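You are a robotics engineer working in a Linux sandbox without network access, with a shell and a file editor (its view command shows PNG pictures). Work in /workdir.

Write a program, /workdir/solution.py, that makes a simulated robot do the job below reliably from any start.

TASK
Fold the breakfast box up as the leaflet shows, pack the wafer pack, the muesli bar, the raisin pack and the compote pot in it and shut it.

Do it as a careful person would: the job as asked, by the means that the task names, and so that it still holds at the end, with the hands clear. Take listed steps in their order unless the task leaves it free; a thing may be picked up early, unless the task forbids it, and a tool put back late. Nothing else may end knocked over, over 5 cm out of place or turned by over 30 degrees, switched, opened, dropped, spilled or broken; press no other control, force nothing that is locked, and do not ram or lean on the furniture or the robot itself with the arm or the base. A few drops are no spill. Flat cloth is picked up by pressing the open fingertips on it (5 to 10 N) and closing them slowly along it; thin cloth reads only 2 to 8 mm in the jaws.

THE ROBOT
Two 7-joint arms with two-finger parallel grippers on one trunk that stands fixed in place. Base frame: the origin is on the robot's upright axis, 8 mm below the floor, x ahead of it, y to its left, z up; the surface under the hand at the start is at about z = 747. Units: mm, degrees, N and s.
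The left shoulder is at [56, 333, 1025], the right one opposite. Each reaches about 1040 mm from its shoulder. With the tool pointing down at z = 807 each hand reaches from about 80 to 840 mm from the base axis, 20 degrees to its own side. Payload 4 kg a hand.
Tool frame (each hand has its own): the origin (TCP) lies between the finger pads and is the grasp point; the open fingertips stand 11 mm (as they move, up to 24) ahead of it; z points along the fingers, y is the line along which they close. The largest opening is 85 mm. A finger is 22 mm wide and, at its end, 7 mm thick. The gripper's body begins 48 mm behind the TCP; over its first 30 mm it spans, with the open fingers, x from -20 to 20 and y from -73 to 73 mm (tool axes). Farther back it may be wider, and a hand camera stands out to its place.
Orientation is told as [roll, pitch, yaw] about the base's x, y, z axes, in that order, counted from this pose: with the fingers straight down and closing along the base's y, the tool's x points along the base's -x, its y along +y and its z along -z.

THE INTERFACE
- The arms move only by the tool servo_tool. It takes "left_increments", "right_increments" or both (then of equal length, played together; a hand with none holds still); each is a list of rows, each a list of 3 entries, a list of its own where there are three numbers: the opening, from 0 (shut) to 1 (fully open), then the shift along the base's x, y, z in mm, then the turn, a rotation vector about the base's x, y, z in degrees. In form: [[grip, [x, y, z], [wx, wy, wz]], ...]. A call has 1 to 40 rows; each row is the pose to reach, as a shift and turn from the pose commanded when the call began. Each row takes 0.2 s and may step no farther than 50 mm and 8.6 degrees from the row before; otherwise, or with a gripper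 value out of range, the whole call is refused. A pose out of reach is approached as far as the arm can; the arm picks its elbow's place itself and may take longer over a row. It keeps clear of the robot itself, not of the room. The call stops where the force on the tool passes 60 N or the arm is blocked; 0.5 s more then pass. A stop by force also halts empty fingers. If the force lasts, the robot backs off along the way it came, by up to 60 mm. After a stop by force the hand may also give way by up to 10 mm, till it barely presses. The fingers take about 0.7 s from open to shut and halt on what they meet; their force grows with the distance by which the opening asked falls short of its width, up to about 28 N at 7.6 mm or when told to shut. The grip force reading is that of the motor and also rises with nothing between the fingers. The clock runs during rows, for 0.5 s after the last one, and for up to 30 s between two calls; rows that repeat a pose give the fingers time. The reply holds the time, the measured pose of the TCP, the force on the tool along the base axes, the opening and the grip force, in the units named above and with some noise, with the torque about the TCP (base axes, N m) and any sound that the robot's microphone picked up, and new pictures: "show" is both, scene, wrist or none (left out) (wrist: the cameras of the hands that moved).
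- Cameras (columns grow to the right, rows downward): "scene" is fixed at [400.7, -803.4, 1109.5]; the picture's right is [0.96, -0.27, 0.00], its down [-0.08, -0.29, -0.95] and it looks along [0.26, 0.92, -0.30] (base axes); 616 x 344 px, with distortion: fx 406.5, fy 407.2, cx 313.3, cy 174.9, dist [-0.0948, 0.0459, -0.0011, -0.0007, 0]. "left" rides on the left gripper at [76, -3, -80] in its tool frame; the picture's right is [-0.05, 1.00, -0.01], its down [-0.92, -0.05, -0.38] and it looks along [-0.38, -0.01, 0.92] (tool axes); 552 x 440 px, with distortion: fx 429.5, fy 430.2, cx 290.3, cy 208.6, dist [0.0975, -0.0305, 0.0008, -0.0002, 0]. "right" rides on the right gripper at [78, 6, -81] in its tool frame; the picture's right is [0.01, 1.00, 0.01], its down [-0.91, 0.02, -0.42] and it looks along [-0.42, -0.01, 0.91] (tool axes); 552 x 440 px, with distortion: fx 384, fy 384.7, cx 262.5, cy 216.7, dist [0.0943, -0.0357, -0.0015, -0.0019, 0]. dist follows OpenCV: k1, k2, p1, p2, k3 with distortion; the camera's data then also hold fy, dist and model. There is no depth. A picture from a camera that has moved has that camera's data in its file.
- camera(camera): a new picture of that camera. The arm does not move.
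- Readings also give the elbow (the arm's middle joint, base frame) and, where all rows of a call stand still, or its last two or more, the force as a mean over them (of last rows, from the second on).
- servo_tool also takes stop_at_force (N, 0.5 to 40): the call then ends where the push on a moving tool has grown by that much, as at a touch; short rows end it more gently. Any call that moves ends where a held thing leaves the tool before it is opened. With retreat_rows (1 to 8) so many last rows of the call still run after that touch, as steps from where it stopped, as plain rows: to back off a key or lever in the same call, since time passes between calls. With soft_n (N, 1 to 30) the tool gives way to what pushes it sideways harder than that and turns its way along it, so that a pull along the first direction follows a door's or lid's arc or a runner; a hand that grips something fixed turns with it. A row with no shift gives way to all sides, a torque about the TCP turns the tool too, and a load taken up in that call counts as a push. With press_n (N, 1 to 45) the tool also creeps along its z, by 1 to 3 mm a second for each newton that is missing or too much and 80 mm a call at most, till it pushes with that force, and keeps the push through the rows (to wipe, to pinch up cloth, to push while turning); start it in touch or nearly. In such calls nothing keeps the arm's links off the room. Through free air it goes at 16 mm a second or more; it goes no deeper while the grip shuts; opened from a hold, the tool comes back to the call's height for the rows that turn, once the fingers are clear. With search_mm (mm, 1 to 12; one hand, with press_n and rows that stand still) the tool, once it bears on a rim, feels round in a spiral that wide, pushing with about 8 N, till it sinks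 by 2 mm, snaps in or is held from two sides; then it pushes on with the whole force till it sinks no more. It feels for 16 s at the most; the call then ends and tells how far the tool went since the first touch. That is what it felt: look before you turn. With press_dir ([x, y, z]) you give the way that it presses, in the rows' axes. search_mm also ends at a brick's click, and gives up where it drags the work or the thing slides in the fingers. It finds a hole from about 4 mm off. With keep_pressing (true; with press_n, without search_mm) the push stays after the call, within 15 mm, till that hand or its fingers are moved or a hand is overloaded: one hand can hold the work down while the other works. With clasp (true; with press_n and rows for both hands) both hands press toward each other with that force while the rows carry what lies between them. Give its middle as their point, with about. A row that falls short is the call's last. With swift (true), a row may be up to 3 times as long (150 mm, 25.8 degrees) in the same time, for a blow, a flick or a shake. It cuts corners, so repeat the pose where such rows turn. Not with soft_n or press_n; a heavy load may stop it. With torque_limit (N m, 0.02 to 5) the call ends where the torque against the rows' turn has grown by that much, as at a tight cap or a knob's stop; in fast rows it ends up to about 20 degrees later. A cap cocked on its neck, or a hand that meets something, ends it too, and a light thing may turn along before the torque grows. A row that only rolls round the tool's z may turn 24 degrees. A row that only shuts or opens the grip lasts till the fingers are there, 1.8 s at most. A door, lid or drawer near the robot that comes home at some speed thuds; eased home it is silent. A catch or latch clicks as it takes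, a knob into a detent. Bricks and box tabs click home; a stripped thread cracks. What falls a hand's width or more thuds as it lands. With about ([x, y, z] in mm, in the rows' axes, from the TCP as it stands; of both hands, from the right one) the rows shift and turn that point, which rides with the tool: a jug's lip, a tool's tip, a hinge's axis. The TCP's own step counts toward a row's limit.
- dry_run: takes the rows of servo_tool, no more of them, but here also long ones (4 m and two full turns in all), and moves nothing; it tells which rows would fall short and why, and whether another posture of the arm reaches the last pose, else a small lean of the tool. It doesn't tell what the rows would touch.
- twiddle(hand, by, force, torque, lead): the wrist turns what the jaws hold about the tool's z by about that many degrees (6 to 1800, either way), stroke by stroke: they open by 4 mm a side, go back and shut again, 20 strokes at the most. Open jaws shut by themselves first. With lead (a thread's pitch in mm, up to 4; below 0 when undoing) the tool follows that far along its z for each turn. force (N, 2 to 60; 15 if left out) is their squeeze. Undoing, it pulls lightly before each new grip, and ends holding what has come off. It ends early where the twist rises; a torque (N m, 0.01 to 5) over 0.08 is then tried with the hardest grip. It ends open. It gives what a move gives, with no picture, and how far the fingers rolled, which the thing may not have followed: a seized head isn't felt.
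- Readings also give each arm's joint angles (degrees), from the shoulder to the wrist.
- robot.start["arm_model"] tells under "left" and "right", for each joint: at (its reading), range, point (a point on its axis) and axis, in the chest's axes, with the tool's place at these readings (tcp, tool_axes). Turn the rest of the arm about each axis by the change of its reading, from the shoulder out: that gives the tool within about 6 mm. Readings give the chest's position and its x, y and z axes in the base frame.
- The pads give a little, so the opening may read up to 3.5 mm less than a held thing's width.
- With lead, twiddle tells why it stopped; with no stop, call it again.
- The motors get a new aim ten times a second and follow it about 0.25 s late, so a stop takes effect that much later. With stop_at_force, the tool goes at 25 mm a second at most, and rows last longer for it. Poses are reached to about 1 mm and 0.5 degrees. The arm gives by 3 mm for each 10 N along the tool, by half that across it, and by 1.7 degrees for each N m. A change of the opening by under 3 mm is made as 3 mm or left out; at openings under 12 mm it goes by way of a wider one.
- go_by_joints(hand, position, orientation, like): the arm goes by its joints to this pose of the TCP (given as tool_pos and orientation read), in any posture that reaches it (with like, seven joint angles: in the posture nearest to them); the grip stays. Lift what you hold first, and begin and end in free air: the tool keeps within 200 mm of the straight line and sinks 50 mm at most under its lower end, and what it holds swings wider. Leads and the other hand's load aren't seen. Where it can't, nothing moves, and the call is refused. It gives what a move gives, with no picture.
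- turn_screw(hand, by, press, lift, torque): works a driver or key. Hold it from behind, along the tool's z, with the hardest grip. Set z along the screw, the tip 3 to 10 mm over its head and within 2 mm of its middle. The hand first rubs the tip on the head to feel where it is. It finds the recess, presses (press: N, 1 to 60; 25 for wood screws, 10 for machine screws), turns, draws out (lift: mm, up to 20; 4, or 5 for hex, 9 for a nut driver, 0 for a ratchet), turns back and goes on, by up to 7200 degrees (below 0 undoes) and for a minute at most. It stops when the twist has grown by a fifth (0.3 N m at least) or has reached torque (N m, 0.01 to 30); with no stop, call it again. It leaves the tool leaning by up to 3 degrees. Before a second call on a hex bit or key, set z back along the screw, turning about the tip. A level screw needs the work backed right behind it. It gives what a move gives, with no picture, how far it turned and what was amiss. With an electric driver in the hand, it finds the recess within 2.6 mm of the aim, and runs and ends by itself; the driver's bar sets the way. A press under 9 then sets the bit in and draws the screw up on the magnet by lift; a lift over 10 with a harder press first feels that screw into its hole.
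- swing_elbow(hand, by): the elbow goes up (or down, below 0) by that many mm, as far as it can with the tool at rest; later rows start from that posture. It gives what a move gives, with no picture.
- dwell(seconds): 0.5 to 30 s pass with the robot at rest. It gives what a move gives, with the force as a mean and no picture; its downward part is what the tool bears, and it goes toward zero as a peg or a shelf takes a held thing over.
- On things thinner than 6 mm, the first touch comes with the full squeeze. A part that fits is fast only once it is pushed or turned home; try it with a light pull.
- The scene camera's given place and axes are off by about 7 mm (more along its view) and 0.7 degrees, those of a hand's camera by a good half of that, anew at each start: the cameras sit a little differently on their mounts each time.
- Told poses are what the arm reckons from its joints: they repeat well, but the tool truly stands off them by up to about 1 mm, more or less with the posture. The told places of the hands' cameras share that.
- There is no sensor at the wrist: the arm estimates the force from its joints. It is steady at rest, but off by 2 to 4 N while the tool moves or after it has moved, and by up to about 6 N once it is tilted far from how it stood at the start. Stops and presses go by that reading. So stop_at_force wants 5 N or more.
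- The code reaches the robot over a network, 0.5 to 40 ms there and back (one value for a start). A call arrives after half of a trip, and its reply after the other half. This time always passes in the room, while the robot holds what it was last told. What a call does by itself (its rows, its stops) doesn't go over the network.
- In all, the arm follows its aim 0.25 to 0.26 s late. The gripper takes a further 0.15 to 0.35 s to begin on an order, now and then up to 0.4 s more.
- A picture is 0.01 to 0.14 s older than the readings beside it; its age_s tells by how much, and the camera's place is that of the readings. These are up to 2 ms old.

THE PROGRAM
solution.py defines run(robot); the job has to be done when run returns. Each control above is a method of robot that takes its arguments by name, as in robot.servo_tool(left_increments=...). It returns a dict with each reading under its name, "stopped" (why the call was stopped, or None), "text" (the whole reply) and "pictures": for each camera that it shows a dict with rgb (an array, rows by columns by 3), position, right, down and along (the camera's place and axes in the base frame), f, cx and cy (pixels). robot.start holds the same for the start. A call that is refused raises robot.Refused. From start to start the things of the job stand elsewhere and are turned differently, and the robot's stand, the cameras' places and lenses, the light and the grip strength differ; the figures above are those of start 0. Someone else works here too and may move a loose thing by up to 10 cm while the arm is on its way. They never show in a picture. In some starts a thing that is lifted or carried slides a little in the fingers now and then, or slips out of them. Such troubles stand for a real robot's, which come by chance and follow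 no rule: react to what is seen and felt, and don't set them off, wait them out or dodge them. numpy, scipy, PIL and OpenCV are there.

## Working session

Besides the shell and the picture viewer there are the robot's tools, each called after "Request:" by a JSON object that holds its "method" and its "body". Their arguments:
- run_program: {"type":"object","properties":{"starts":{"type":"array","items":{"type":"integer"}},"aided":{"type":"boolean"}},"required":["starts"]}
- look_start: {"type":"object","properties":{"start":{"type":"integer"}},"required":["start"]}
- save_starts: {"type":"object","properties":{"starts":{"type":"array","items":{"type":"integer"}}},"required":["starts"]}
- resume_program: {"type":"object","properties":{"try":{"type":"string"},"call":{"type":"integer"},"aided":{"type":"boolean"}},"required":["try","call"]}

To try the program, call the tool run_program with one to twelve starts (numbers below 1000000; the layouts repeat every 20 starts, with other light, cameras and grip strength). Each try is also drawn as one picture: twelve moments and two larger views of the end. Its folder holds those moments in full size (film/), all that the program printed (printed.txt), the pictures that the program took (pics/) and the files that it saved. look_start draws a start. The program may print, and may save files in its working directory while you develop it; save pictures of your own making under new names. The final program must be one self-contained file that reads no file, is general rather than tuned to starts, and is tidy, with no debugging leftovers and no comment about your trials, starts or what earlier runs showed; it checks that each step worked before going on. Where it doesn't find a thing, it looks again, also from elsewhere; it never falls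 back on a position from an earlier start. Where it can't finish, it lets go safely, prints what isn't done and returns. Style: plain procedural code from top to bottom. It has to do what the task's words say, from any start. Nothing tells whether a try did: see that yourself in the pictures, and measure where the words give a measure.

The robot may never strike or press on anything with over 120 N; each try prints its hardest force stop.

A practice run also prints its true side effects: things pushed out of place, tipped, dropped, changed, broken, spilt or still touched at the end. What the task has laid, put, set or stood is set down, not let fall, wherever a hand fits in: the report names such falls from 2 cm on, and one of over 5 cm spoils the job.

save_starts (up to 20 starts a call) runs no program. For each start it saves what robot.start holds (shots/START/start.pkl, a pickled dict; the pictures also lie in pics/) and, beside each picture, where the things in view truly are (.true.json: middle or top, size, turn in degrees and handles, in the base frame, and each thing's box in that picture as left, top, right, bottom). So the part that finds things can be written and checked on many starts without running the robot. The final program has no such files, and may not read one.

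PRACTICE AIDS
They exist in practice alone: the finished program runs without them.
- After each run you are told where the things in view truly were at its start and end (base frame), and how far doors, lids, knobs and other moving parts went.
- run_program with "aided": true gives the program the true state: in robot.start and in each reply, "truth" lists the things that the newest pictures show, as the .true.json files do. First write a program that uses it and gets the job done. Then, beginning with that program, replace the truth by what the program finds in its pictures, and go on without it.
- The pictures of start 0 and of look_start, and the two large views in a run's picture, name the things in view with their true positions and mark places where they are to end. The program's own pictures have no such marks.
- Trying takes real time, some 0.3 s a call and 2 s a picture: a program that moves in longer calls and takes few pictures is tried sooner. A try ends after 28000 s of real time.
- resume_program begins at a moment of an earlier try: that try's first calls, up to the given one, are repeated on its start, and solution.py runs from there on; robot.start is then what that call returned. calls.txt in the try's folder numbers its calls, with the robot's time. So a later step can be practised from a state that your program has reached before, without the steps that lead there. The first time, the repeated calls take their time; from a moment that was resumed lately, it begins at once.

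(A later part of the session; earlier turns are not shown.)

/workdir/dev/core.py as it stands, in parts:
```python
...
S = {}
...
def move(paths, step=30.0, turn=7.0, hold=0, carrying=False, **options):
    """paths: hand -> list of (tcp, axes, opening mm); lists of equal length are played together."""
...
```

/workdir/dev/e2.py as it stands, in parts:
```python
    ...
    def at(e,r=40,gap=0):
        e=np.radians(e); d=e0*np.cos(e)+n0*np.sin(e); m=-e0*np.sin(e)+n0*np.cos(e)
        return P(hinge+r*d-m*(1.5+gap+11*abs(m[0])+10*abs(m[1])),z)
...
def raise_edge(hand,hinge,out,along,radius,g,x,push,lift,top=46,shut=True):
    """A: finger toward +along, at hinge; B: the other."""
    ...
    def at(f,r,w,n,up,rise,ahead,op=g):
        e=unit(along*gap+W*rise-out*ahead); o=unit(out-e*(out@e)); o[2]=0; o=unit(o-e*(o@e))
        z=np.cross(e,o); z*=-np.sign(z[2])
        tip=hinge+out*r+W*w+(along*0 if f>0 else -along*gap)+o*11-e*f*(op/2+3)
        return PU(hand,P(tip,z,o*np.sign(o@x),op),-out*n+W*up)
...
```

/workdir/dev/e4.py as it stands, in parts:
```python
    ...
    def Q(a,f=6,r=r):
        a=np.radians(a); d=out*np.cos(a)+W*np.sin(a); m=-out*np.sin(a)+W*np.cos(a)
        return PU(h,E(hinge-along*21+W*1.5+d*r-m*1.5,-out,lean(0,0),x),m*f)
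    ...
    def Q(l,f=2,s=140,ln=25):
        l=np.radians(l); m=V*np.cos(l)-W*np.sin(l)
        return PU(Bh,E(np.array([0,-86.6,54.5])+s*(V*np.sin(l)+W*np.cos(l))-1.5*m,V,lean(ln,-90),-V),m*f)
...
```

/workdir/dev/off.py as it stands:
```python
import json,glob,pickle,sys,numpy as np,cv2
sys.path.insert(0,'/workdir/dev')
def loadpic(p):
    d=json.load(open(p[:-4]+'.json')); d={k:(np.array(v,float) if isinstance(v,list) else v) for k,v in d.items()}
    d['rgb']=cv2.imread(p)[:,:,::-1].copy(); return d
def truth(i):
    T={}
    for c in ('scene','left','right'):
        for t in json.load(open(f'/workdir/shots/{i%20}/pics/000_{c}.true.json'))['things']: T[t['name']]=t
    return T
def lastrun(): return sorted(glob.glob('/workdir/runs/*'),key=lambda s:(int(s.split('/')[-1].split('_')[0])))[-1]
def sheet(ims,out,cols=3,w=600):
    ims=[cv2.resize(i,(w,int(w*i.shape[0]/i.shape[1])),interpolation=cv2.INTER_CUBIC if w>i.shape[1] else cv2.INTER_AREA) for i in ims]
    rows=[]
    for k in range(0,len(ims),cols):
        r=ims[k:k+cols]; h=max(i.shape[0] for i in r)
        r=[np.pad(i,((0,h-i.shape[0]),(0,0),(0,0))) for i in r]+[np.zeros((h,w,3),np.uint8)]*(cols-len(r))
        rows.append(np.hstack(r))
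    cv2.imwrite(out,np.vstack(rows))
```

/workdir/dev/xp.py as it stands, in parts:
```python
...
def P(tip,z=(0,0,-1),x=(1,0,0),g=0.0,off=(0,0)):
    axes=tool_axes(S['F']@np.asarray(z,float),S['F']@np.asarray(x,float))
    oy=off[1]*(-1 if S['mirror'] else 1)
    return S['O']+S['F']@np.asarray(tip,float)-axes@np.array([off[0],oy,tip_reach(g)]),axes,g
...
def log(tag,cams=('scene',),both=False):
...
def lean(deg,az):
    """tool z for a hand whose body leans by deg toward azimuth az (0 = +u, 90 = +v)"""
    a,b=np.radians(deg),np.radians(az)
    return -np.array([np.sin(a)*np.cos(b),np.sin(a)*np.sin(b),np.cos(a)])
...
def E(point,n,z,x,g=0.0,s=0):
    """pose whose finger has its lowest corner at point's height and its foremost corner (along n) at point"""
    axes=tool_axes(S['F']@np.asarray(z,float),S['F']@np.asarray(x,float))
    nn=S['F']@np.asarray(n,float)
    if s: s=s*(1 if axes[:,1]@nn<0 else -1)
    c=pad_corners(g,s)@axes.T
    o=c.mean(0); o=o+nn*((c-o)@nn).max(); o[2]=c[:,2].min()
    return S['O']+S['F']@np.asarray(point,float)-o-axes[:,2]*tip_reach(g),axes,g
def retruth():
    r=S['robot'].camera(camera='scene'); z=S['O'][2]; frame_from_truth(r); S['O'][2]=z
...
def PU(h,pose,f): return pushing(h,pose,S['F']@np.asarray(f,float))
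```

```bash
cd /workdir && cat dev/e2.py dev/e3.py dev/e4.py dev/e5.py; cat B L
```

```text
def hold_base(h,t,force=42,v=45):
    z=lean(25,90*t)
    move({h:[P([0,v*t,110],z),P([0,v*t,12],z)]})
    move({h:[P([0,v*t,3],z),PU(h,P([0,v*t,2.5],z),[0,0,-force])]},step=8)
def unhold(h,t):
    z=lean(25,90*t)
    move({h:[P([0,45*t,12],z),P([0,60*t,120],z)]},step=20)
def setup():
    frame_from_truth(S['robot'].start)
    Fh,Bh=S['front'],S['back']
    go(Bh,P([0,-220,200],lean(10,-90))); go(Fh,P([0,200,200],lean(25,90)))
    move({h:(*S['cmd'][h][:2],0.0) for h in HANDS})
    hold_base(Fh,1,45,15); log('held')
def side(s):
    Bh=S['back']; C=('scene',Bh)
    def Q(u,w,n=0,up=0,v=-40,ln=10): return PU(Bh,E([s*u,v,w],-s*U,lean(ln,-90),U,36),[-s*n,0,up])
    raise_edge(Bh,[s*96.5,15,0],s*U,V,53,36,U,15,3)
    move({Bh:[Q(110,35,7,2,-15,3),Q(96,38,6,0,-25,6),Q(74,39,5,-3),Q(62,30,3,-4),Q(56.5,21,2,-5)]},step=10); S['robot'].dwell(seconds=5); log('over',C)
    move({Bh:[Q(62,30),Q(80,50),Q(110,62),Q(110,90,v=-80)]},step=20); log('rel',C); assert S['ang'].get('Rs' if s<0 else 'Ls',0)>60
    if s<0: move({Bh:[Q(0,120,v=-130),Q(-160,120,v=-100)]})
def sides():
    side(-1); side(1); retruth()
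def ear(h,s,t,sigma=88,top=155):
    sg=np.radians(sigma); a=np.array([s*np.cos(sg),0,np.sin(sg)]); e0=t*V; n0=np.array([-s*np.sin(sg),0,np.cos(sg)])
    hinge=np.array([s*96.5,t*83.2,1.5])+a*30
    z=lean(8,90*t)
    def at(e,r=40,gap=0):
        e=np.radians(e); d=e0*np.cos(e)+n0*np.sin(e); m=-e0*np.sin(e)+n0*np.cos(e)
        return P(hinge+r*d-m*(1.5+gap+11*abs(m[0])+10*abs(m[1])),z)
    p=at(-60,gap=8)
    move({h:[(p[0]+[0,0,60],*p[1:]),p]})
    move({h:[at(e) for e in list(range(-45,top,15))+[top]]},step=15); S['robot'].dwell(seconds=3); log('ear',(h,'scene'))
    p=at(110,gap=8)
    move({h:[at(135),p,(p[0]+[0,0,65],*p[1:])]},step=20); log('rel',(h,'scene'))
def ears():
    Fh,Bh=S['front'],S['back']
    move({Fh:P([0,15,20],lean(25,90))},step=15); move({Fh:[P([0,45,12],lean(25,90)),PU(Fh,P([0,45,2.5],lean(25,90)),[0,0,-35])]},step=12); retruth()
    ear(Bh,1,-1); ear(Bh,-1,-1)
    unhold(Fh,1); move({Fh:P([0,140,130],lean(10,90))}); retruth(); hold_base(Bh,-1,35)
    ear(Fh,-1,1); ear(Fh,1,1); retruth()
STAGES=[setup,sides,ears]
def raise_edge(hand,hinge,out,along,radius,g,x,push,lift,top=46,shut=True):
    """A: finger toward +along, at hinge; B: the other."""
    F=S['F']; hinge=np.asarray(hinge,float); gap=g+6
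    def at(f,r,w,n,up,rise,ahead,op=g):
        e=unit(along*gap+W*rise-out*ahead); o=unit(out-e*(out@e)); o[2]=0; o=unit(o-e*(o@e))
        z=np.cross(e,o); z*=-np.sign(z[2])
        tip=hinge+out*r+W*w+(along*0 if f>0 else -along*gap)+o*11-e*f*(op/2+3)
        return PU(hand,P(tip,z,o*np.sign(o@x),op),-out*n+W*up)
    R=radius
    move({hand:[at(1,R+10,90,0,0,-1,5),at(1,R+10,8,0,0,-1,5)]})
    move({hand:[at(1,R+8,0,0,-3,-1,5),at(1,R,-0.5,0,-4,-1,5),at(1,R,-0.5,push,-4,-1,5)]},step=5); log('press',())
    r=np.sqrt(R*R-49)
    move({hand:[at(1,r,7,push,lift/2,7,5),at(1,r,7,push,lift/2,7,0),at(-1,r,0,push*.8,lift/2,7,-5)]},step=4,turn=3); log('swap',(hand,'scene'))
    move({hand:[at(-1,R*np.cos(np.radians(a)),R*np.sin(np.radians(a))-7,push*.7,lift,7*k,-5*k,g*k if shut else g) for a,k in ((14,1),(22,1),(30,.7),(38,.35),(top,0))]},step=R/7); log('arc',(hand,'scene'))
def wall1():
    Fh=S['front']
    for s in (1,-1):
        Q=lambda u,w,n=0:PU(Fh,E([s*u,55,w],-s*U,lean(10,90),U),[-s*n,0,0])
        move({Fh:[Q(120,95),Q(120,40),Q(97,40,4),Q(110,42),Q(110,95)]}); log('nudge',(Fh,'scene'))
        if s>0: move({Fh:P([0,110,100],lean(10,90))})
    raise_edge(Fh,[21,86.6,0],V,U,109.7,36,V,12,1.5,top=48,shut=False); assert S['ang']['Fw']>15
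    move({Fh:[E([0,86.6+100*np.cos(a),100*np.sin(a)],-V,lean(0,0),V,36) for a in np.radians([54,64])]},step=15,hold=3); log('64',(Fh,'scene'))
    move({Fh:E([0,205,85],-V,lean(0,0),V,36)}); log('rest',(Fh,'scene'))
def K(v,w,ln,g,f=(0,0,0),k=1):
    """k=1: outer finger's inner face at (v,w); 0: middle"""
    sg=1 if P([0,0,0])[1][:,1]@S['F'][:,1]>0 else -1
    return PU(S['front'],P([0,v,w],lean(ln,90),U,g,off=(0,k*sg*g/2)),f)
def wall2():
    Fh=S['front']; C=(Fh,'scene')
    move({Fh:[K(210,80,40,50),K(204,22,40,50)]})
    move({Fh:[K(170,24,40,50),K(128,31,40,50),K(128,31,40,28),K(128.5,30.5,40,6)]},step=15,hold=1); log('fork',C)
    move({Fh:[K(131,28,20,6,k=0),K(135,24,0,6,k=0),K(138,14,-40,6,(0,2,-6),k=0)]},step=15); S['robot'].dwell(seconds=3); log('bent',C)
    move({Fh:[K(140,26,15,6,k=0),K(146,28,25,45,k=0),K(150,10,45,85)]},step=15); log('rest',C)
def wall3():
    Fh=S['front']; C=(Fh,'scene')
    def A(a,ln,g): a=np.radians(a); return K(86.6+47*np.cos(a)+1.5*np.sin(a),1.5+47*np.sin(a),ln,g,(0,-5*np.sin(a),5*np.cos(a)))
    move({Fh:[A(10,45,85),A(30,52,85),A(50,60,85),A(70,66,85),A(88,66,85)]},step=12); log('raised',C)
    move({Fh:[A(89,68,g) for g in range(82,45,-4)]},hold=1); log('g46',C)
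    move({Fh:[K(89,47,40,47,(0,-2,-3)),K(89,45,15,46,(0,0,-8))]},turn=5); log('lean15',C)
    move({Fh:[K(89,42,0,44,(0,0,-8))]},turn=5); log('lean0',C)
    for w,g in ((29,37),(22,26),(20,16),(20,0)):
        move({Fh:K(88.5,w,0,g,(0,0,-g/6)) if g else K(83.2,20,0,0,k=0)},step=4,hold=1); log(f'shut{g}',C)
    S['last']=S['robot'].dwell(seconds=3); log('wait',C)
    move({Fh:K(88.5,27,0,30)},hold=6); log('open',C)
STAGES=[setup,sides,ears,wall1,wall2,wall3]
def wall4():
    Fh=S['front']; C=(Fh,'scene')
    move({Fh:[K(88.5,22,0,26,(0,0,-4)),K(88.5,14,0,26,(0,0,-4)),K(88.5,4.5,0,27,(0,0,-4))]},step=4,hold=1); log('low',C)
    move({Fh:[K(88.5,4.5,0,18),K(83.2,4.5,0,0,k=0)]},step=3,hold=5); log('shut',C); note(S['last']['text'][-300:])
    move({Fh:K(83.2,9,0,0,k=0)},step=1,hold=2); log('drag',C)
    move({Fh:K(83.2,4,0,0,(0,0,-8),k=0)},step=2,hold=2); log('push',C)
    move({Fh:K(83.2,8,0,30,k=0)},hold=4); log('open',C)
    move({Fh:K(83.2,80,0,30,k=0)}); log('up',C)
STAGES+=[wall4]
def crease(h,hinge,out,along,R,x,top,wait):
    C=(h,'scene'); hinge=np.array(hinge,float)
    raise_edge(h,hinge+along*21,out,along,R,36,x,15,3)
    r=R-10
    def Q(a,f=6,r=r):
        a=np.radians(a); d=out*np.cos(a)+W*np.sin(a); m=-out*np.sin(a)+W*np.cos(a)
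        return PU(h,E(hinge-along*21+W*1.5+d*r-m*1.5,-out,lean(0,0),x),m*f)
    move({h:[Q(a) for a in list(range(60,top,20))+[top]]},step=12); S['robot'].dwell(seconds=wait); log('over',C)
    p=Q(top*.4,0,R+5)
    move({h:[Q(a,0) for a in range(top-25,50,-30)]+[p,(p[0]+[0,0,50],*p[1:])]},step=20); log('rel',C)
def seat():
    Fh,Bh=S['front'],S['back']; C=(Fh,'scene')
    move({Fh:P([0,82,70])},hold=3); move({Fh:[P([0,82,57]),PU(Fh,P([0,82,56]),[0,0,-20])]},step=4); log('seat',C)
    move({Fh:P([0,82,110])}); log('seated',C)
    unhold(Bh,-1); move({Bh:P([0,-370,120],lean(0,0),-V)}); retruth()
def shift():
    Fh=S['front']
    move({Fh:[P([0,83,80],g=30),P([0,83,35],g=30)]}); move({Fh:P([0,83,35],g=0)},hold=3); move({Fh:P([90,113,35],g=0)},step=15)
    move({Fh:P([90,113,35],g=30)},hold=3); move({Fh:[P([90,113,110],g=30),P([90,100,110],g=0)]}); retruth()
def flaps():
    Fh,Bh=S['front'],S['back']; z=lean(20,90)
    move({Fh:[P([0,-200,110],z),P([0,-200,12],z)]}); move({Fh:[P([0,-200,3],z),PU(Fh,P([0,-200,2.5],z),[0,0,-42])]},step=8); log('held'); retruth()
    crease(Bh,[0,-302.6,0],-V,U,44.4,-V,177,6)
    for s in (1,-1):
        move({Bh:P([0,-340,110],lean(0,0),U)})
        crease(Bh,[s*92.1,-236,0],s*U,V,45.4,U,100,0.5)
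    move({Fh:[P([0,-200,12],z),P([0,-200,110],z),P([0,0,110],z)],Bh:[S['cmd'][Bh],S['cmd'][Bh],P([0,-340,110],lean(0,0),-V)]},step=20); retruth()
    z=lean(15,90)
    move({Fh:[P([0,0,12],z)]}); move({Fh:[P([0,0,3],z),PU(Fh,P([0,0,2.5],z),[0,0,-30])]},step=8); log('held'); retruth()
def lidup():
    Fh,Bh=S['front'],S['back']; C=(Bh,'scene')
    raise_edge(Bh,[21,-86.6,0],-V,U,217.5,36,-V,10,1)
    def Q(l,f=2,s=140,ln=25):
        l=np.radians(l); m=V*np.cos(l)-W*np.sin(l)
        return PU(Bh,E(np.array([0,-86.6,54.5])+s*(V*np.sin(l)+W*np.cos(l))-1.5*m,V,lean(ln,-90),-V),m*f)
    A=lambda a:E([-10,-86.6-195*np.cos(np.radians(a)),195*np.sin(np.radians(a))],V,lean(25,-90),-V)
    move({Bh:[A(55),A(70),A(85),Q(10),Q(28),Q(45)]},step=20); S['robot'].dwell(seconds=15); log('up',C)
    move({Bh:[Q(25),Q(5),A(80),A(60),A(50),P([0,-260,260],lean(10,-90))]},step=30); log('rel',C)
    z=lean(15,90); move({Fh:[P([0,0,12],z),P([0,10,120],z)]},step=15); retruth()
STAGES+=[seat,shift,flaps,lidup]
def vblock(h,s,b,l,u,back=0,g=36,f=(0,0,0),at=108):
    """finger 2 touches the lid 'at' mm from its hinge; finger 1's innermost corner is at |u|"""
    b,la=np.radians(b),np.radians(b+l-90); psi=np.radians(40)
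    d=V*np.sin(la)+W*np.cos(la); m=V*np.cos(la)-W*np.sin(la)
    hinge=np.array([0,-86.6-53*np.cos(b),1.5+53*np.sin(b)])
    z=-unit([s*np.tan(np.radians(16)),-np.tan(np.radians(back)),1])
    y=np.array([s*np.sin(psi),np.cos(psi),0]); y=unit(y-z*(y@z)); c=np.cross(y,z); c*=np.sign(c[1])
    c2=hinge+at*d-1.5*m; c2[0]=s*u-g*y[0]
    return PU(h,P(c2-11*c+y*g/2,z,c*np.sign(c[0]),g),f)
def close():
    Fh,Bh=S['front'],S['back']; C=(Bh,Fh,'scene')
    def both(steps,**k): move({h:[vblock(h,s,b,l,u,bk,g,(-s*n,0,-dn)) for b,l,u,bk,g,n,dn in steps] for h,s in ((Fh,-1),(Bh,1))},**k)
    st={h:vblock(h,s,42,15,109,15) for h,s in ((Fh,-1),(Bh,1))}
    move({Fh:P([-60,0,260]),Bh:P([100,-220,260])})
    move({h:[(p[0]+[0,0,110],*p[1:]),p] for h,p in st.items()}); log('at',C)
    both([(52,20,109,15,36,0,0),(64,26,109,12,36,0,0)],step=10); log('pushed',C)
    both([(64,26,91,12,36,7,0)],step=4); log('clasp',C)
    both([(77,30,91,8,36,7,1),(90,33,91,4,36,7,1.5)],step=8); log('33',C)
    both([(90,45,91,0,36,7,1.5)],step=6); log('45',C)
    both([(90,60,91,0,36,7,1.5)],step=6); log('60',C)
    both([(90,62,104,0,40,0,2)],step=4); log('off',C)
    both([(90,72,104,0,40,0,2),(90,80,104,0,40,0,2)],step=6); log('80',C)
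    both([(90,90,104,0,40,0,5)],step=4); log('90',C)
    S['robot'].dwell(seconds=20); log('held',C)
    move({h:(S['cmd'][h][0]+[0,0,70],*S['cmd'][h][1:]) for h in HANDS},step=5); log('rel',C)
    for i in range(2): S['robot'].dwell(seconds=15); log('end',C)
STAGES+=[close]
#!/usr/bin/env python3
# B files... [-r run stage] [-u stage]
import sys,glob,base64,pickle,argparse
a=argparse.ArgumentParser(); a.add_argument('files',nargs='+'); a.add_argument('-r',nargs=2); a.add_argument('-u'); a=a.parse_args()
src=''.join(open(f'/workdir/dev/{f}.py').read()+'\n' for f in ['core','xp']+a.files+['harness'])
res=None
if a.r:
    d=glob.glob(f'/workdir/runs/{a.r[0]}*')[0]
    b=open(glob.glob(f'{d}/**/state_{a.r[1]}.pkl',recursive=True)[0],'rb').read()
    res=(a.r[1],base64.b64encode(b).decode()); print('try',d.split('/')[-1],'call',pickle.loads(b)['calls'])
src+=f'RESUME={res!r}\nUNTIL={a.u!r}\n'
compile(src,'solution.py','exec'); open('/workdir/solution.py','w').write(src)
#!/bin/bash
d=$(ls -d /workdir/runs/* | sort -t/ -k4 -n | tail -1); [ -n "$1" ] && d=$(ls -d /workdir/runs/$1*|head -1)
cat $(find $d -name log.txt)
```

Request:
{"method": "resume_program", "body": {"try": "030_start11", "call": 184, "aided": true}}

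```text
start 11: the program ran to its end; ended at 404 s after 134 calls; force stops 0; side effects: none; picture: runs/032_start11/film.png
truly, at the start (base frame, mm): breakfast box middle [405.0, -5.0, 742.0], turned 174.0 degrees; wafer pack middle [370.0, 458.0, 752.0], turned -25.0 degrees; breakfast box inside top [405.0, -6.0, 743.0], turned 174.0 degrees; muesli bar middle [555.0, 366.0, 750.0], turned 61.0 degrees; raisin pack middle [431.0, -482.0, 750.0], turned 74.0 degrees; compote pot middle [517.0, -421.0, 753.0], turned 38.0 degrees; breakfast box left lid wing middle [494.0, -239.0, 742.0], turned to 0.0 degrees (shut 90.0, open 0.0); breakfast box left back ear middle [516.0, -129.0, 742.0], turned to 0.0 degrees (shut 90.0, open 0.0); breakfast box inner wall middle [422.0, 167.0, 742.0], turned to -0.0 degrees (shut 90.0, open 0.0); breakfast box wall top middle [419.0, 138.0, 742.0], turned to -0.0 degrees (shut 90.0, open 0.0); breakfast box left front ear middle [539.0, 95.0, 742.0], turned to -0.0 degrees (shut 90.0, open 0.0); breakfast box front wall middle [416.0, 108.0, 742.0], turned to -0.0 degrees (shut 90.0, open 0.0); breakfast box lid middle [383.0, -225.0, 742.0], turned to 0.0 degrees (shut 90.0, open 0.0); breakfast box back wall middle [394.0, -117.0, 742.0], turned to -0.0 degrees (shut 90.0, open 0.0); breakfast box left side middle [527.0, -17.0, 742.0], turned to 0.0 degrees (shut 90.0, open 0.0); breakfast box lid flap middle [372.0, -328.0, 742.0], turned to 0.0 degrees (shut 90.0, open 0.0)
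truly, at the end (base frame, mm): breakfast box middle [581.0, 97.0, 747.0], turned 148.0 degrees; wafer pack middle [370.0, 458.0, 752.0], turned -25.0 degrees; breakfast box inside top [580.0, 95.0, 748.0], turned 148.0 degrees; muesli bar middle [555.0, 366.0, 750.0], turned 61.0 degrees; breakfast box right lid wing middle [394.0, 0.0, 831.0], turned to 47.7 degrees (shut 90.0, open 0.0); breakfast box left back ear middle [591.0, -14.0, 769.0], turned to 82.5 degrees (shut 90.0, open 0.0); breakfast box left side middle [662.0, 44.0, 773.0], turned to 89.2 degrees (shut 90.0, open 0.0); breakfast box right back ear middle [477.0, 59.0, 769.0], turned to 83.6 degrees (shut 90.0, open 0.0); breakfast box left lid wing middle [572.0, -112.0, 832.0], turned to 54.1 degrees (shut 90.0, open 0.0); breakfast box back wall middle [521.0, 2.0, 750.0], turned to 20.3 degrees (shut 90.0, open 0.0); breakfast box wall top middle [624.0, 165.0, 804.0], turned to 90.4 degrees (shut 90.0, open 0.0); breakfast box lid middle [478.0, -65.0, 818.0], turned to 31.2 degrees (shut 90.0, open 0.0); breakfast box right side middle [498.0, 148.0, 773.0], turned to 89.2 degrees (shut 90.0, open 0.0); breakfast box inner wall middle [623.0, 163.0, 778.0], turned to 88.8 degrees (shut 90.0, open 0.0); breakfast box front wall middle [626.0, 169.0, 778.0], turned to 89.5 degrees (shut 90.0, open 0.0); breakfast box lid flap middle [440.0, -124.0, 894.0], turned to -5.3 degrees (shut 90.0, open 0.0)
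truly, parts that move: breakfast box left lid wing turns from 90 (shut) to 0 (open) degrees: 0 at the start, 0 to 105.4 on the way, 54.1 at the end; breakfast box left back ear turns from 90 (shut) to 0 (open) degrees: 0 at the start, 0 to 87.6 on the way, 82.5 at the end; breakfast box inner wall turns from 90 (shut) to 0 (open) degrees: -0 at the start, -0 to 93 on the way, 88.8 at the end; breakfast box wall top turns from 90 (shut) to 0 (open) degrees: -0 at the start, -0 to 90.4 on the way, 90.4 at the end; breakfast box left front ear turns from 90 (shut) to 0 (open) degrees: -0 at the start, -0 to 89.6 on the way, 89.6 at the end; breakfast box front wall turns from 90 (shut) to 0 (open) degrees: -0 at the start, -0 to 89.5 on the way, 89.5 at the end; breakfast box lid turns from 90 (shut) to 0 (open) degrees: 0 at the start, 0 to 73.9 on the way, 31.2 at the end; breakfast box back wall turns from 90 (shut) to 0 (open) degrees: -0 at the start, -0 to 62.2 on the way, 20.3 at the end
```

```bash
cd /workdir && ./L; cat dev/harness.py
```

```text
held t=224 l[-0.1, -200.6, 2.1] F[1.1, -1.8, 39.3] o0.0 box[0.0, 0.0, 1.5] 0
press t=228 r[2.5, -360.5, -0.1] F[0.6, -14.8, 4.0] o36.3
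swap t=230 r[-0.4, -359.6, 4.1] F[1.6, -11.7, -2.3] o35.9 Fl=10 box[-1.0, -0.1, 1.5] 0
arc t=232 r[-17.0, -340.6, 27.8] F[-0.8, -5.1, 1.1] o0.0 Fl=54 box[-1.0, -0.1, 1.5] 0
over t=235 r[-21.4, -279.4, 6.9] F[-0.1, -1.2, 11.3] o0.0 Fl=172 box[-1.1, 0.9, 1.5] 0
rel t=245 r[-21.5, -330.9, 98.3] F[0.9, -1.0, -0.4] o0.0 Fl=102 box[-1.1, 0.9, 1.5] 0
press t=252 r[149.9, -234.3, 0.2] F[15.9, -0.9, 5.2] o36.3
swap t=255 r[149.4, -236.9, 3.6] F[11.9, -0.2, -0.5] o36.3 Lw=9 box[-1.1, 0.9, 1.5] 0
arc t=257 r[131.0, -252.4, 27.7] F[7.8, 1.3, 1.8] o0.0 Lw=53 box[-1.1, 0.9, 1.5] 0
over t=259 r[95.2, -255.5, 35.2] F[5.7, 1.7, 0.6] o0.0 Lw=105 box[-1.1, 0.9, 1.5] 0
rel t=263 r[142.3, -256.7, 83.4] F[-0.7, 0.2, 0.0] o0.0 Lw=54 box[-0.1, 1.0, 1.5] 0
press t=269 r[-149.8, -233.4, 0.1] F[-9.2, -0.3, 2.1] o35.9
swap t=272 r[-149.0, -235.8, 3.6] F[-9.1, 2.3, -1.0] o35.5 Rw=10 box[-0.1, 1.0, 1.5] 0
arc t=274 r[-133.7, -252.3, 27.8] F[-6.9, 0.7, 0.7] o0.0 Rw=47 box[-0.1, 1.0, 1.5] 0
over t=275 r[-97.7, -256.2, 37.2] F[-4.1, -0.7, 1.0] o0.0 Rw=99 box[-0.1, 1.0, 1.5] 0
rel t=280 r[-143.9, -257.0, 84.0] F[-0.5, 0.2, -1.3] o0.0 Rw=51 box[-0.1, 1.0, 1.5] 0
held t=287 l[0.3, -0.8, 2.1] F[2.1, -2.1, 31.3] o0.0 box[0.0, 0.0, 1.5] 0
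== flaps call 245 t=288.1
press t=291 r[1.0, -316.8, 0.5] F[-0.5, -8.9, 4.8] o35.9
swap t=294 r[-1.3, -316.5, 4.6] F[1.1, -7.5, 0.2] o35.5 Lid=2 box[0.0, 0.0, 1.5] 0
arc t=296 r[-18.9, -245.0, 151.5] F[0.6, -3.5, 0.2] o0.0 Bw=28 Lid=24 box[0.0, 0.0, 1.5] 0
up t=302 r[-1.0, 0.8, 158.5] F[-1.3, -3.7, -0.4] o0.0 Rbe=88 Lbe=88 Top=90 In=89 Bw=62 Lid=74 Fl=-32 box[4.4, 5.5, 1.5] -7
rel t=322 r[-0.5, -259.8, 259.8] F[0.1, -0.7, -0.5] o0.0 Rbe=84 Lbe=84 Bw=32 Lid=37 Fl=-5 box[4.6, 4.5, 1.5] -7
== lidup call 264 t=326.1
at t=331 l[-104.8, -180.3, 120.9] F[1.7, -3.8, 1.5] o36.3 r[104.7, -179.0, 122.5] F[-0.1, 0.1, 0.0] o35.9 Lbe=83 Bw=22 Lid=32 box[29.0, 47.7, 21.5] -7 tilt14
pushed t=334 l[-105.1, -104.6, 151.2] F[2.4, -2.8, -0.5] o36.3 r[105.1, -104.0, 152.8] F[0.4, -1.1, -1.3] o35.9 box[56.9, 73.7, 1.5] -16
clasp t=336 l[-82.7, -104.0, 151.9] F[0.6, -2.3, -1.4] o36.3 r[82.6, -102.8, 152.6] F[1.2, 0.5, -0.1] o35.9 box[58.4, 76.1, 1.5] -15
33 t=338 l[-83.9, -23.1, 139.7] F[0.3, -2.0, -1.6] o36.3 r[82.8, -20.3, 138.6] F[0.9, 0.2, -0.4] o35.9 Bw=20 Lid=34 Rw=50 box[70.7, 98.4, 8.5] -20 tilt5
45 t=340 l[-83.8, -5.2, 124.8] F[3.0, -2.6, -0.7] o36.3 r[82.9, -3.4, 123.7] F[-0.9, -0.0, 0.4] o35.9 box[70.7, 98.4, 8.5] -20 tilt5
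60 t=342 l[-83.5, 12.2, 102.8] F[1.9, -2.2, 1.1] o36.3 r[83.0, 14.7, 101.8] F[1.3, 0.6, -0.1] o35.9 box[70.7, 98.4, 8.5] -20 tilt5
off t=344 l[-99.8, 16.1, 97.5] F[3.4, -1.1, 1.0] o39.2 r[99.8, 16.5, 98.9] F[0.0, 0.8, -0.6] o39.2 box[70.7, 98.4, 8.5] -20 tilt5
80 t=346 l[-99.9, 27.4, 65.9] F[1.7, -0.8, -0.1] o39.2 r[100.2, 27.7, 67.3] F[-0.4, 0.2, 1.3] o39.2 Lid=32 Rw=48 box[69.7, 98.2, 7.5] -20 tilt4
90 t=348 l[-101.8, 30.3, 46.1] F[2.1, -1.6, 0.3] o39.2 r[99.3, 29.1, 46.2] F[1.5, -0.1, -0.1] o39.2 box[68.9, 97.0, 6.5] -20 tilt4
held t=348 l[-101.8, 30.3, 46.1] F[2.1, -1.6, 0.3] o39.2 r[99.3, 29.1, 46.2] F[1.5, -0.1, -0.1] o39.2 box[68.9, 97.0, 6.5] -20 tilt3
rel t=372 l[-100.7, 29.2, 116.6] F[1.7, -1.3, -3.6] o39.2 r[99.6, 29.3, 115.7] F[0.7, 0.5, -0.6] o39.2 box[68.9, 97.0, 6.5] -19 tilt3
end t=372 l[-100.7, 29.2, 116.6] F[1.7, -1.3, -3.6] o39.2 r[99.6, 29.3, 115.7] F[0.7, 0.5, -0.6] o39.2 box[68.9, 97.0, 6.5] -19 tilt3
end t=372 l[-100.7, 29.2, 116.6] F[1.7, -1.3, -3.6] o39.2 r[99.6, 29.3, 115.7] F[0.7, 0.5, -0.6] o39.2 box[68.9, 97.0, 6.5] -19 tilt3
== close call 318 t=404.3
import pickle, base64
def _counted(robot):
    import types
    ns = types.SimpleNamespace(start=robot.start, Refused=robot.Refused)
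    for name in ('servo_tool','camera','dry_run','go_by_joints','dwell','swing_elbow'):
        def call(_n=name, **kw):
            r = getattr(robot, _n)(**kw); S['calls'] = S.get('calls', 0) + 1
            return r
        setattr(ns, name, call)
    return ns
def checkpoint(tag):
    S['last'] = S['robot'].dwell(seconds=0.5)
    pickle.dump({k: v for k, v in S.items() if k not in ('robot', 'last')}, open(f'state_{tag}.pkl', 'wb'))
    note(f"== {tag} call {S['calls']} t={S['last']['time']}")
def run(robot):
    robot = _counted(robot)
    begin(robot)
    names = [f.__name__ for f in STAGES]
    first = 0
    if RESUME:
        S.update(pickle.loads(base64.b64decode(RESUME[1])))
        first = names.index(RESUME[0]) + 1
    for f in STAGES[first:]:
        try: f()
        except Exception:
            import traceback; note(traceback.format_exc()[-700:]); return
        checkpoint(f.__name__)
        if f.__name__ == UNTIL: break
```

```bash
cd /workdir && ls runs/032_start11/pics | grep scene.png | wc -l; cat dev/sh.py; python3 dev/sh.py -k scene -s 18:27 -c 3 -w 600
```

```text
35
import sys,argparse
from off import *
a=argparse.ArgumentParser(); a.add_argument('-r'); a.add_argument('-c',type=int,default=3); a.add_argument('-w',type=int,default=552); a.add_argument('-s',default='3:'); a.add_argument('-k',default=''); a.add_argument('-f',action='store_true'); a.add_argument('-crop')
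a=a.parse_args()
r=glob.glob(f'/workdir/runs/{a.r}*')[0] if a.r else lastrun()
f=sorted(glob.glob(r+('/film/*.png' if a.f else f'/pics/*{a.k}.png')))
f=eval(f'f[{a.s}]') if ':' in a.s else [f[int(i)] for i in a.s.split(',')]
ims=[]
for n in f:
    im=cv2.imread(n)
    if a.crop and 'scene' in n:
        x0,y0,x1,y1=map(int,a.crop.split(',')); im=cv2.resize(im[y0:y1,x0:x1],(a.w,int(a.w*(y1-y0)/(x1-x0))),interpolation=cv2.INTER_CUBIC)
    cv2.putText(im,n.split('/')[-1][:-4],(4,16),0,0.55,(0,255,255),1); ims.append(im)
sheet(ims,'/workdir/tmp/a.png',a.c,a.w); print(r,len(f))
/workdir/runs/032_start11 9
```

View /workdir/tmp/a.png

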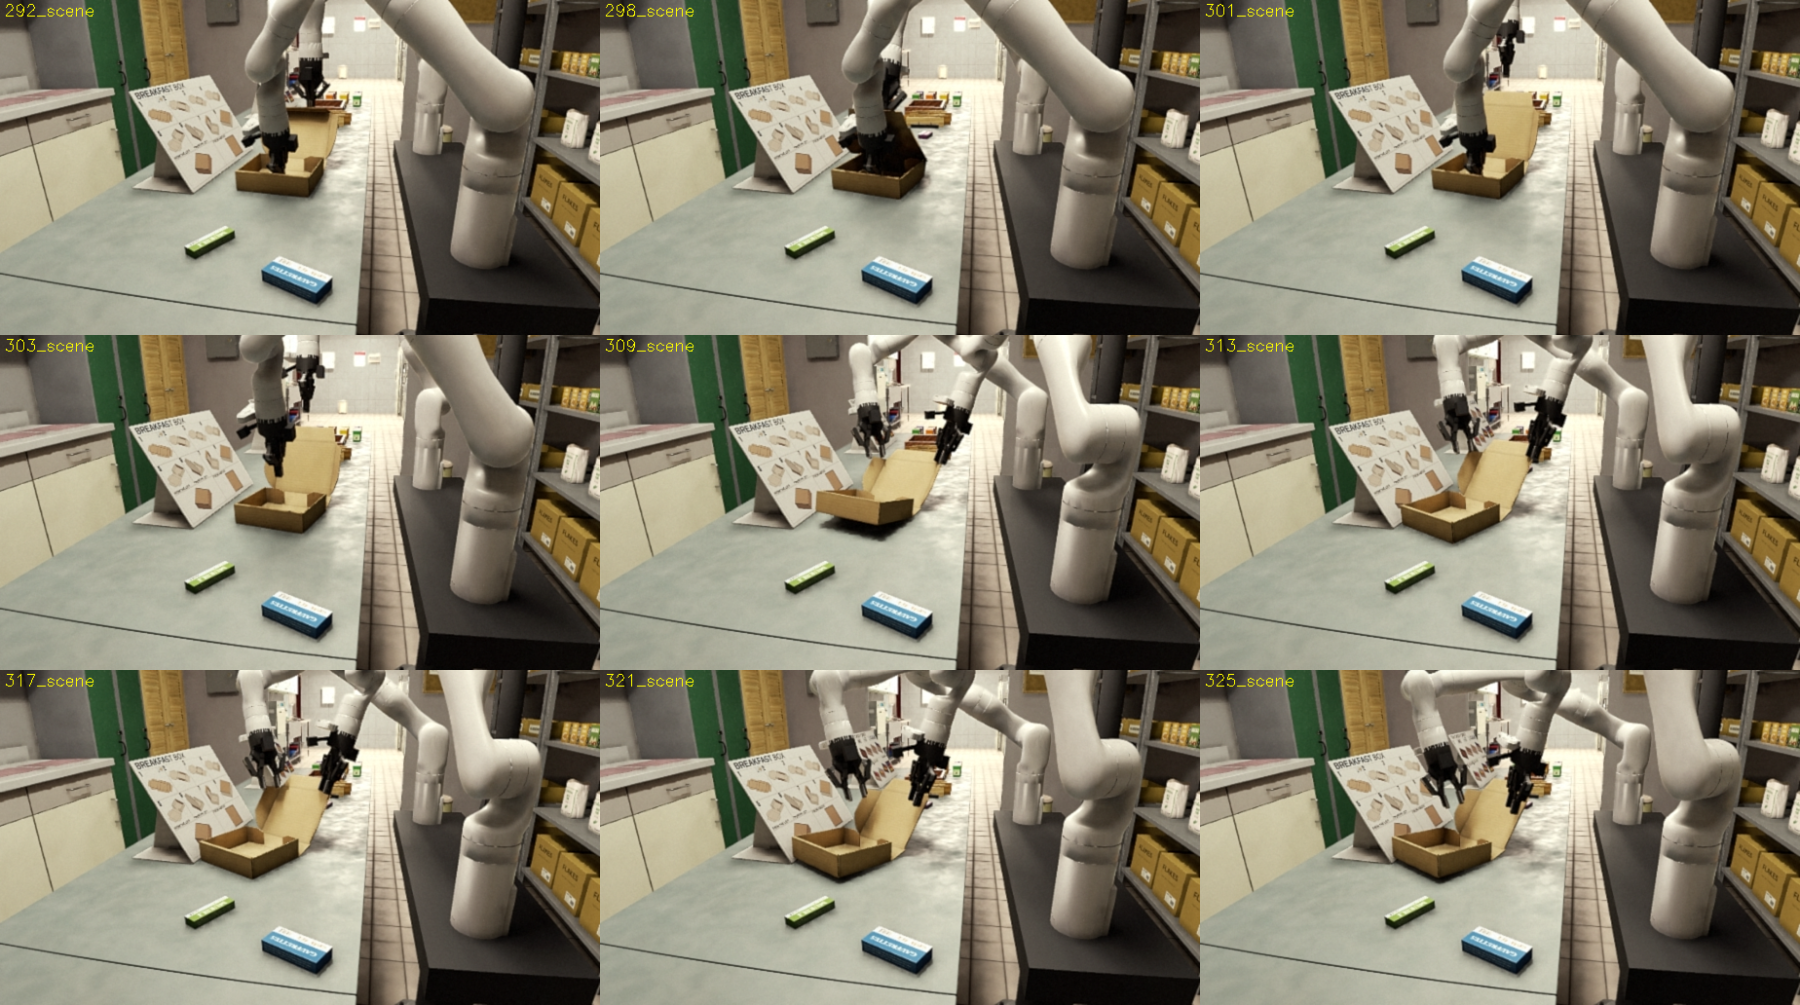

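```bash
cd /workdir && python3 - <<'E'
s=open('dev/e4.py').read()
s=s.replace("""    raise_edge(Bh,[21,-86.6,0],-V,U,217.5,36,-V,10,1)
""","""    z=lean(15,90); move({Fh:[P([0,0,12],z),P([0,10,80],z)]},step=15); z=lean(35,90)
    move({Fh:[P([0,80,75],z),P([0,80,62],z)]}); move({Fh:[P([0,80,58],z),PU(Fh,P([0,80,57],z),[0,0,-28])]},step=5); log('held'); retruth()
    raise_edge(Bh,[21,-86.6,0],-V,U,217.5,36,-V,10,1)
""")
s=s.replace("Q(10),Q(28),Q(45)]","Q(10),Q(25),Q(40)]")
s=s.replace("z=lean(15,90); move({Fh:[P([0,0,12],z),P([0,10,120],z)]},step=15); retruth()","move({Fh:[P([0,80,68],z),P([0,80,120],z)]},step=15); retruth()")
open('dev/e4.py','w').write(s)
E
./B e2 e3 e4 e5 -r 032 flaps
```

```text
try 032_start11 call 245
```

Request:
{"method": "resume_program", "body": {"try": "032_start11", "call": 245, "aided": true}}

```text
start 11: the program ran to its end; ended at 406 s after 78 calls; force stops 0; side effects: bb box right side is still touched; bb box left side is still touched; picture: runs/033_start11/film.png
truly, at the start (base frame, mm): breakfast box middle [405.0, -5.0, 742.0], turned 174.0 degrees; wafer pack middle [370.0, 458.0, 752.0], turned -25.0 degrees; breakfast box inside top [405.0, -6.0, 743.0], turned 174.0 degrees; muesli bar middle [555.0, 366.0, 750.0], turned 61.0 degrees; raisin pack middle [431.0, -482.0, 750.0], turned 74.0 degrees; compote pot middle [517.0, -421.0, 753.0], turned 38.0 degrees; breakfast box left lid wing middle [494.0, -239.0, 742.0], turned to 0.0 degrees (shut 90.0, open 0.0); breakfast box left back ear middle [516.0, -129.0, 742.0], turned to 0.0 degrees (shut 90.0, open 0.0); breakfast box inner wall middle [422.0, 167.0, 742.0], turned to -0.0 degrees (shut 90.0, open 0.0); breakfast box wall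 top middle [419.0, 138.0, 742.0], turned to -0.0 degrees (shut 90.0, open 0.0); breakfast box left front ear middle [539.0, 95.0, 742.0], turned to -0.0 degrees (shut 90.0, open 0.0); breakfast box front wall middle [416.0, 108.0, 742.0], turned to -0.0 degrees (shut 90.0, open 0.0); breakfast box lid middle [383.0, -225.0, 742.0], turned to 0.0 degrees (shut 90.0, open 0.0); breakfast box back wall middle [394.0, -117.0, 742.0], turned to -0.0 degrees (shut 90.0, open 0.0); breakfast box left side middle [527.0, -17.0, 742.0], turned to 0.0 degrees (shut 90.0, open 0.0); breakfast box lid flap middle [372.0, -328.0, 742.0], turned to 0.0 degrees (shut 90.0, open 0.0)
truly, at the end (base frame, mm): breakfast box middle [491.0, 50.0, 811.0], turned 174.0 degrees; wafer pack middle [370.0, 458.0, 752.0], turned -25.0 degrees; breakfast box inside top [491.0, 48.0, 812.0], turned 174.0 degrees; muesli bar middle [555.0, 366.0, 750.0], turned 61.0 degrees; breakfast box left side middle [586.0, 27.0, 835.0], turned to 89.5 degrees (shut 90.0, open 0.0); breakfast box right side middle [394.0, 48.0, 834.0], turned to 89.5 degrees (shut 90.0, open 0.0); breakfast box right front ear middle [430.0, 117.0, 875.0], turned to 89.6 degrees (shut 90.0, open 0.0); breakfast box wall top middle [496.0, 98.0, 898.0], turned to 93.3 degrees (shut 90.0, open 0.0); breakfast box inner wall middle [497.0, 107.0, 873.0], turned to 85.9 degrees (shut 90.0, open 0.0); breakfast box front wall middle [498.0, 113.0, 876.0], turned to 89.5 degrees (shut 90.0, open 0.0); breakfast box left back ear middle [549.0, -46.0, 793.0], turned to 82.3 degrees (shut 90.0, open 0.0); breakfast box right back ear middle [415.0, -31.0, 793.0], turned to 83.4 degrees (shut 90.0, open 0.0); breakfast box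 back wall middle [481.0, -50.0, 760.0], turned to 5.9 degrees (shut 90.0, open 0.0); breakfast box leaflet middle [782.0, -82.0, 873.0], turned -95.0 degrees; breakfast box right lid wing middle [364.0, -148.0, 761.0], turned to 50.7 degrees (shut 90.0, open 0.0); breakfast box lid middle [469.0, -155.0, 746.0], turned to 20.2 degrees (shut 90.0, open 0.0)
truly, parts that move: breakfast box left lid wing turns from 90 (shut) to 0 (open) degrees: 0 at the start, 0 to 105.4 on the way, 54 at the end; breakfast box left back ear turns from 90 (shut) to 0 (open) degrees: 0 at the start, 0 to 82.8 on the way, 82.3 at the end; breakfast box inner wall turns from 90 (shut) to 0 (open) degrees: -0 at the start, -0 to 92 on the way, 85.9 at the end; breakfast box wall top turns from 90 (shut) to 0 (open) degrees: -0 at the start, -0 to 93.3 on the way, 93.3 at the end; breakfast box left front ear turns from 90 (shut) to 0 (open) degrees: -0 at the start, -0 to 89.8 on the way, 89.6 at the end; breakfast box front wall turns from 90 (shut) to 0 (open) degrees: -0 at the start, -0 to 89.7 on the way, 89.5 at the end; breakfast box lid turns from 90 (shut) to 0 (open) degrees: 0 at the start, 0 to 27.7 on the way, 20.2 at the end; breakfast box back wall turns from 90 (shut) to 0 (open) degrees: -0 at the start, -0 to 5.9 on the way, 5.9 at the end
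```

```bash
cd /workdir && ./L
```

```text
held t=293 l[1.2, 79.3, 55.8] F[2.3, 0.1, 29.8] o0.0 Top=91 In=89 box[-2.1, 0.8, 1.5] 0
press t=296 r[0.4, -316.7, -0.0] F[-0.4, -9.3, 2.5] o35.9
swap t=299 r[-2.2, -316.0, 4.0] F[-1.1, -6.5, -0.7] o35.5 Lid=2 box[-0.1, 1.0, 1.5] 0
arc t=301 r[-19.0, -244.9, 150.5] F[1.0, -1.9, -0.1] o0.0 Top=92 In=87 Lid=28 box[-0.1, 1.0, 1.5] 0
up t=306 r[-1.6, -6.5, 166.5] F[0.2, -1.6, -2.0] o0.0 Top=93 In=86 Bw=4 Lid=16 box[-0.1, 1.0, 1.5] 0
rel t=327 r[-1.1, -260.3, 260.1] F[0.2, -0.5, -1.3] o0.0 box[-0.1, 1.0, 1.5] 0
== lidup call 269 t=329.5
at t=334 l[-105.1, -179.2, 121.0] F[0.6, -1.9, -0.9] o36.3 r[104.6, -178.7, 123.0] F[1.2, 0.4, -0.5] o35.9 box[0.0, 0.0, 1.5] 0
pushed t=337 l[-105.2, -103.5, 151.1] F[1.0, -3.3, -0.9] o36.3 r[104.5, -103.9, 152.8] F[0.6, -0.0, -0.3] o35.9 box[0.0, 0.0, 1.5] 0
clasp t=338 l[-82.3, -102.2, 151.6] F[-0.9, -2.6, -1.0] o36.3 r[82.4, -103.1, 151.7] F[1.3, 0.6, -0.1] o35.9 box[0.0, 0.0, 1.5] 0
33 t=342 l[-84.1, -20.6, 139.2] F[2.9, -2.3, 0.1] o36.3 r[82.4, -20.2, 138.5] F[1.3, 0.5, -0.3] o35.9 box[0.0, 0.0, 1.5] 0
45 t=343 l[-84.1, -3.2, 125.0] F[1.8, -2.6, -0.5] o36.3 r[82.7, -1.9, 124.2] F[1.0, -0.4, -0.4] o35.9 box[0.0, 0.0, 1.5] 0
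60 t=345 l[-84.4, 13.5, 102.5] F[1.4, -4.7, 0.1] o36.3 r[82.8, 14.7, 102.6] F[1.8, 0.1, 0.1] o35.9 box[0.0, 0.0, 1.5] 0
off t=346 l[-100.5, 17.2, 97.6] F[2.9, -3.6, -0.3] o39.2 r[99.1, 16.5, 98.6] F[-0.4, 0.1, 0.3] o39.2 box[0.0, 0.0, 1.5] 0
80 t=348 l[-100.7, 28.7, 65.3] F[1.5, -2.1, 0.7] o39.2 r[98.8, 27.9, 67.2] F[0.9, -0.0, 0.0] o39.2 box[0.0, 0.0, 1.5] 0
90 t=350 l[-98.4, 30.7, 47.4] F[4.8, -2.0, 3.0] o40.0 r[97.9, 29.7, 47.6] F[-1.5, -0.3, 3.5] o39.6 box[0.0, 0.0, 1.5] 0
held t=350 l[-98.4, 30.7, 47.4] F[4.8, -2.0, 3.0] o40.0 r[97.9, 29.7, 47.6] F[-1.5, -0.3, 3.5] o39.6 box[0.0, 0.0, 1.5] 0
rel t=374 l[-99.6, 31.5, 115.8] F[3.3, -1.8, -2.0] o39.6 r[98.0, 28.8, 115.8] F[-1.8, 0.2, 0.1] o39.2 Bw=6 Lid=20 box[-0.7, 26.1, 71.5] 0 tilt29
end t=374 l[-99.6, 31.5, 115.8] F[3.3, -1.8, -2.0] o39.6 r[98.0, 28.8, 115.8] F[-1.8, 0.2, 0.1] o39.2 box[-0.7, 26.1, 70.5] 0 tilt29
end t=374 l[-99.6, 31.5, 115.8] F[3.3, -1.8, -2.0] o39.6 r[98.0, 28.8, 115.8] F[-1.8, 0.2, 0.1] o39.2 box[-0.7, 26.1, 70.5] 0 tilt29
== close call 323 t=406.4
```

```bash
cd /workdir && python3 dev/sh.py -k scene -s 1:7 -c 3 -w 520 -crop 150,40,450,240
```

```text
/workdir/runs/033_start11 6
```

View /workdir/tmp/a.png

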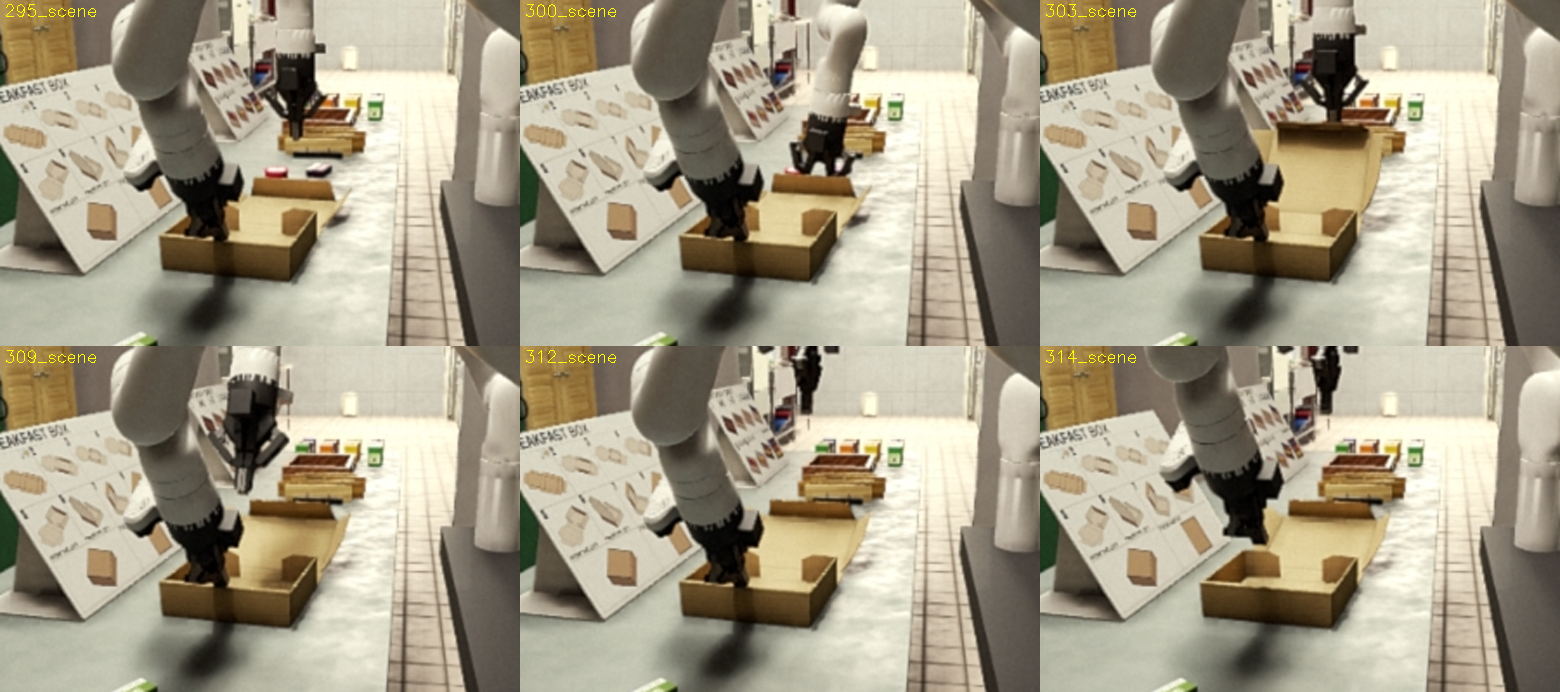

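```bash
cd /workdir && python3 - <<'E'
s=open('dev/e2.py').read()
s=s.replace("""    move({hand:[at(-1,R*np.cos(np.radians(a))""","""    if top<20:
        move({hand:at(-1,R*np.cos(np.radians(top)),R*np.sin(np.radians(top))-7,push*.7,lift,7,-5)},step=20); return
    move({hand:[at(-1,R*np.cos(np.radians(a))""")
open('dev/e2.py','w').write(s)
s=open('dev/e4.py').read()
s=s.replace("217.5,36,-V,10,1)","217.5,36,-V,10,1,top=14)")
s=s.replace("A=lambda a:E([-10,-86.6-195*np.cos(np.radians(a)),195*np.sin(np.radians(a))],V,lean(25,-90),-V)","A=lambda a,r=185,g=0:E([0,-86.6-r*np.cos(np.radians(a)),r*np.sin(np.radians(a))],V,lean(25,-90),-V,g)")
s=s.replace("[A(55),A(70),A(85),Q(10)","[A(20,208,36),A(30,198,20),A(42,190),A(55),A(70),A(85),Q(10)")
s=s.replace("log('up',C)\n    move({Bh:[Q(25)","log('up',C); assert S['ang']['Bw']>30\n    move({Bh:[Q(25)")
open('dev/e4.py','w').write(s)
E
./B e2 e3 e4 e5 -r 032 flaps
```

```text
try 032_start11 call 245
```

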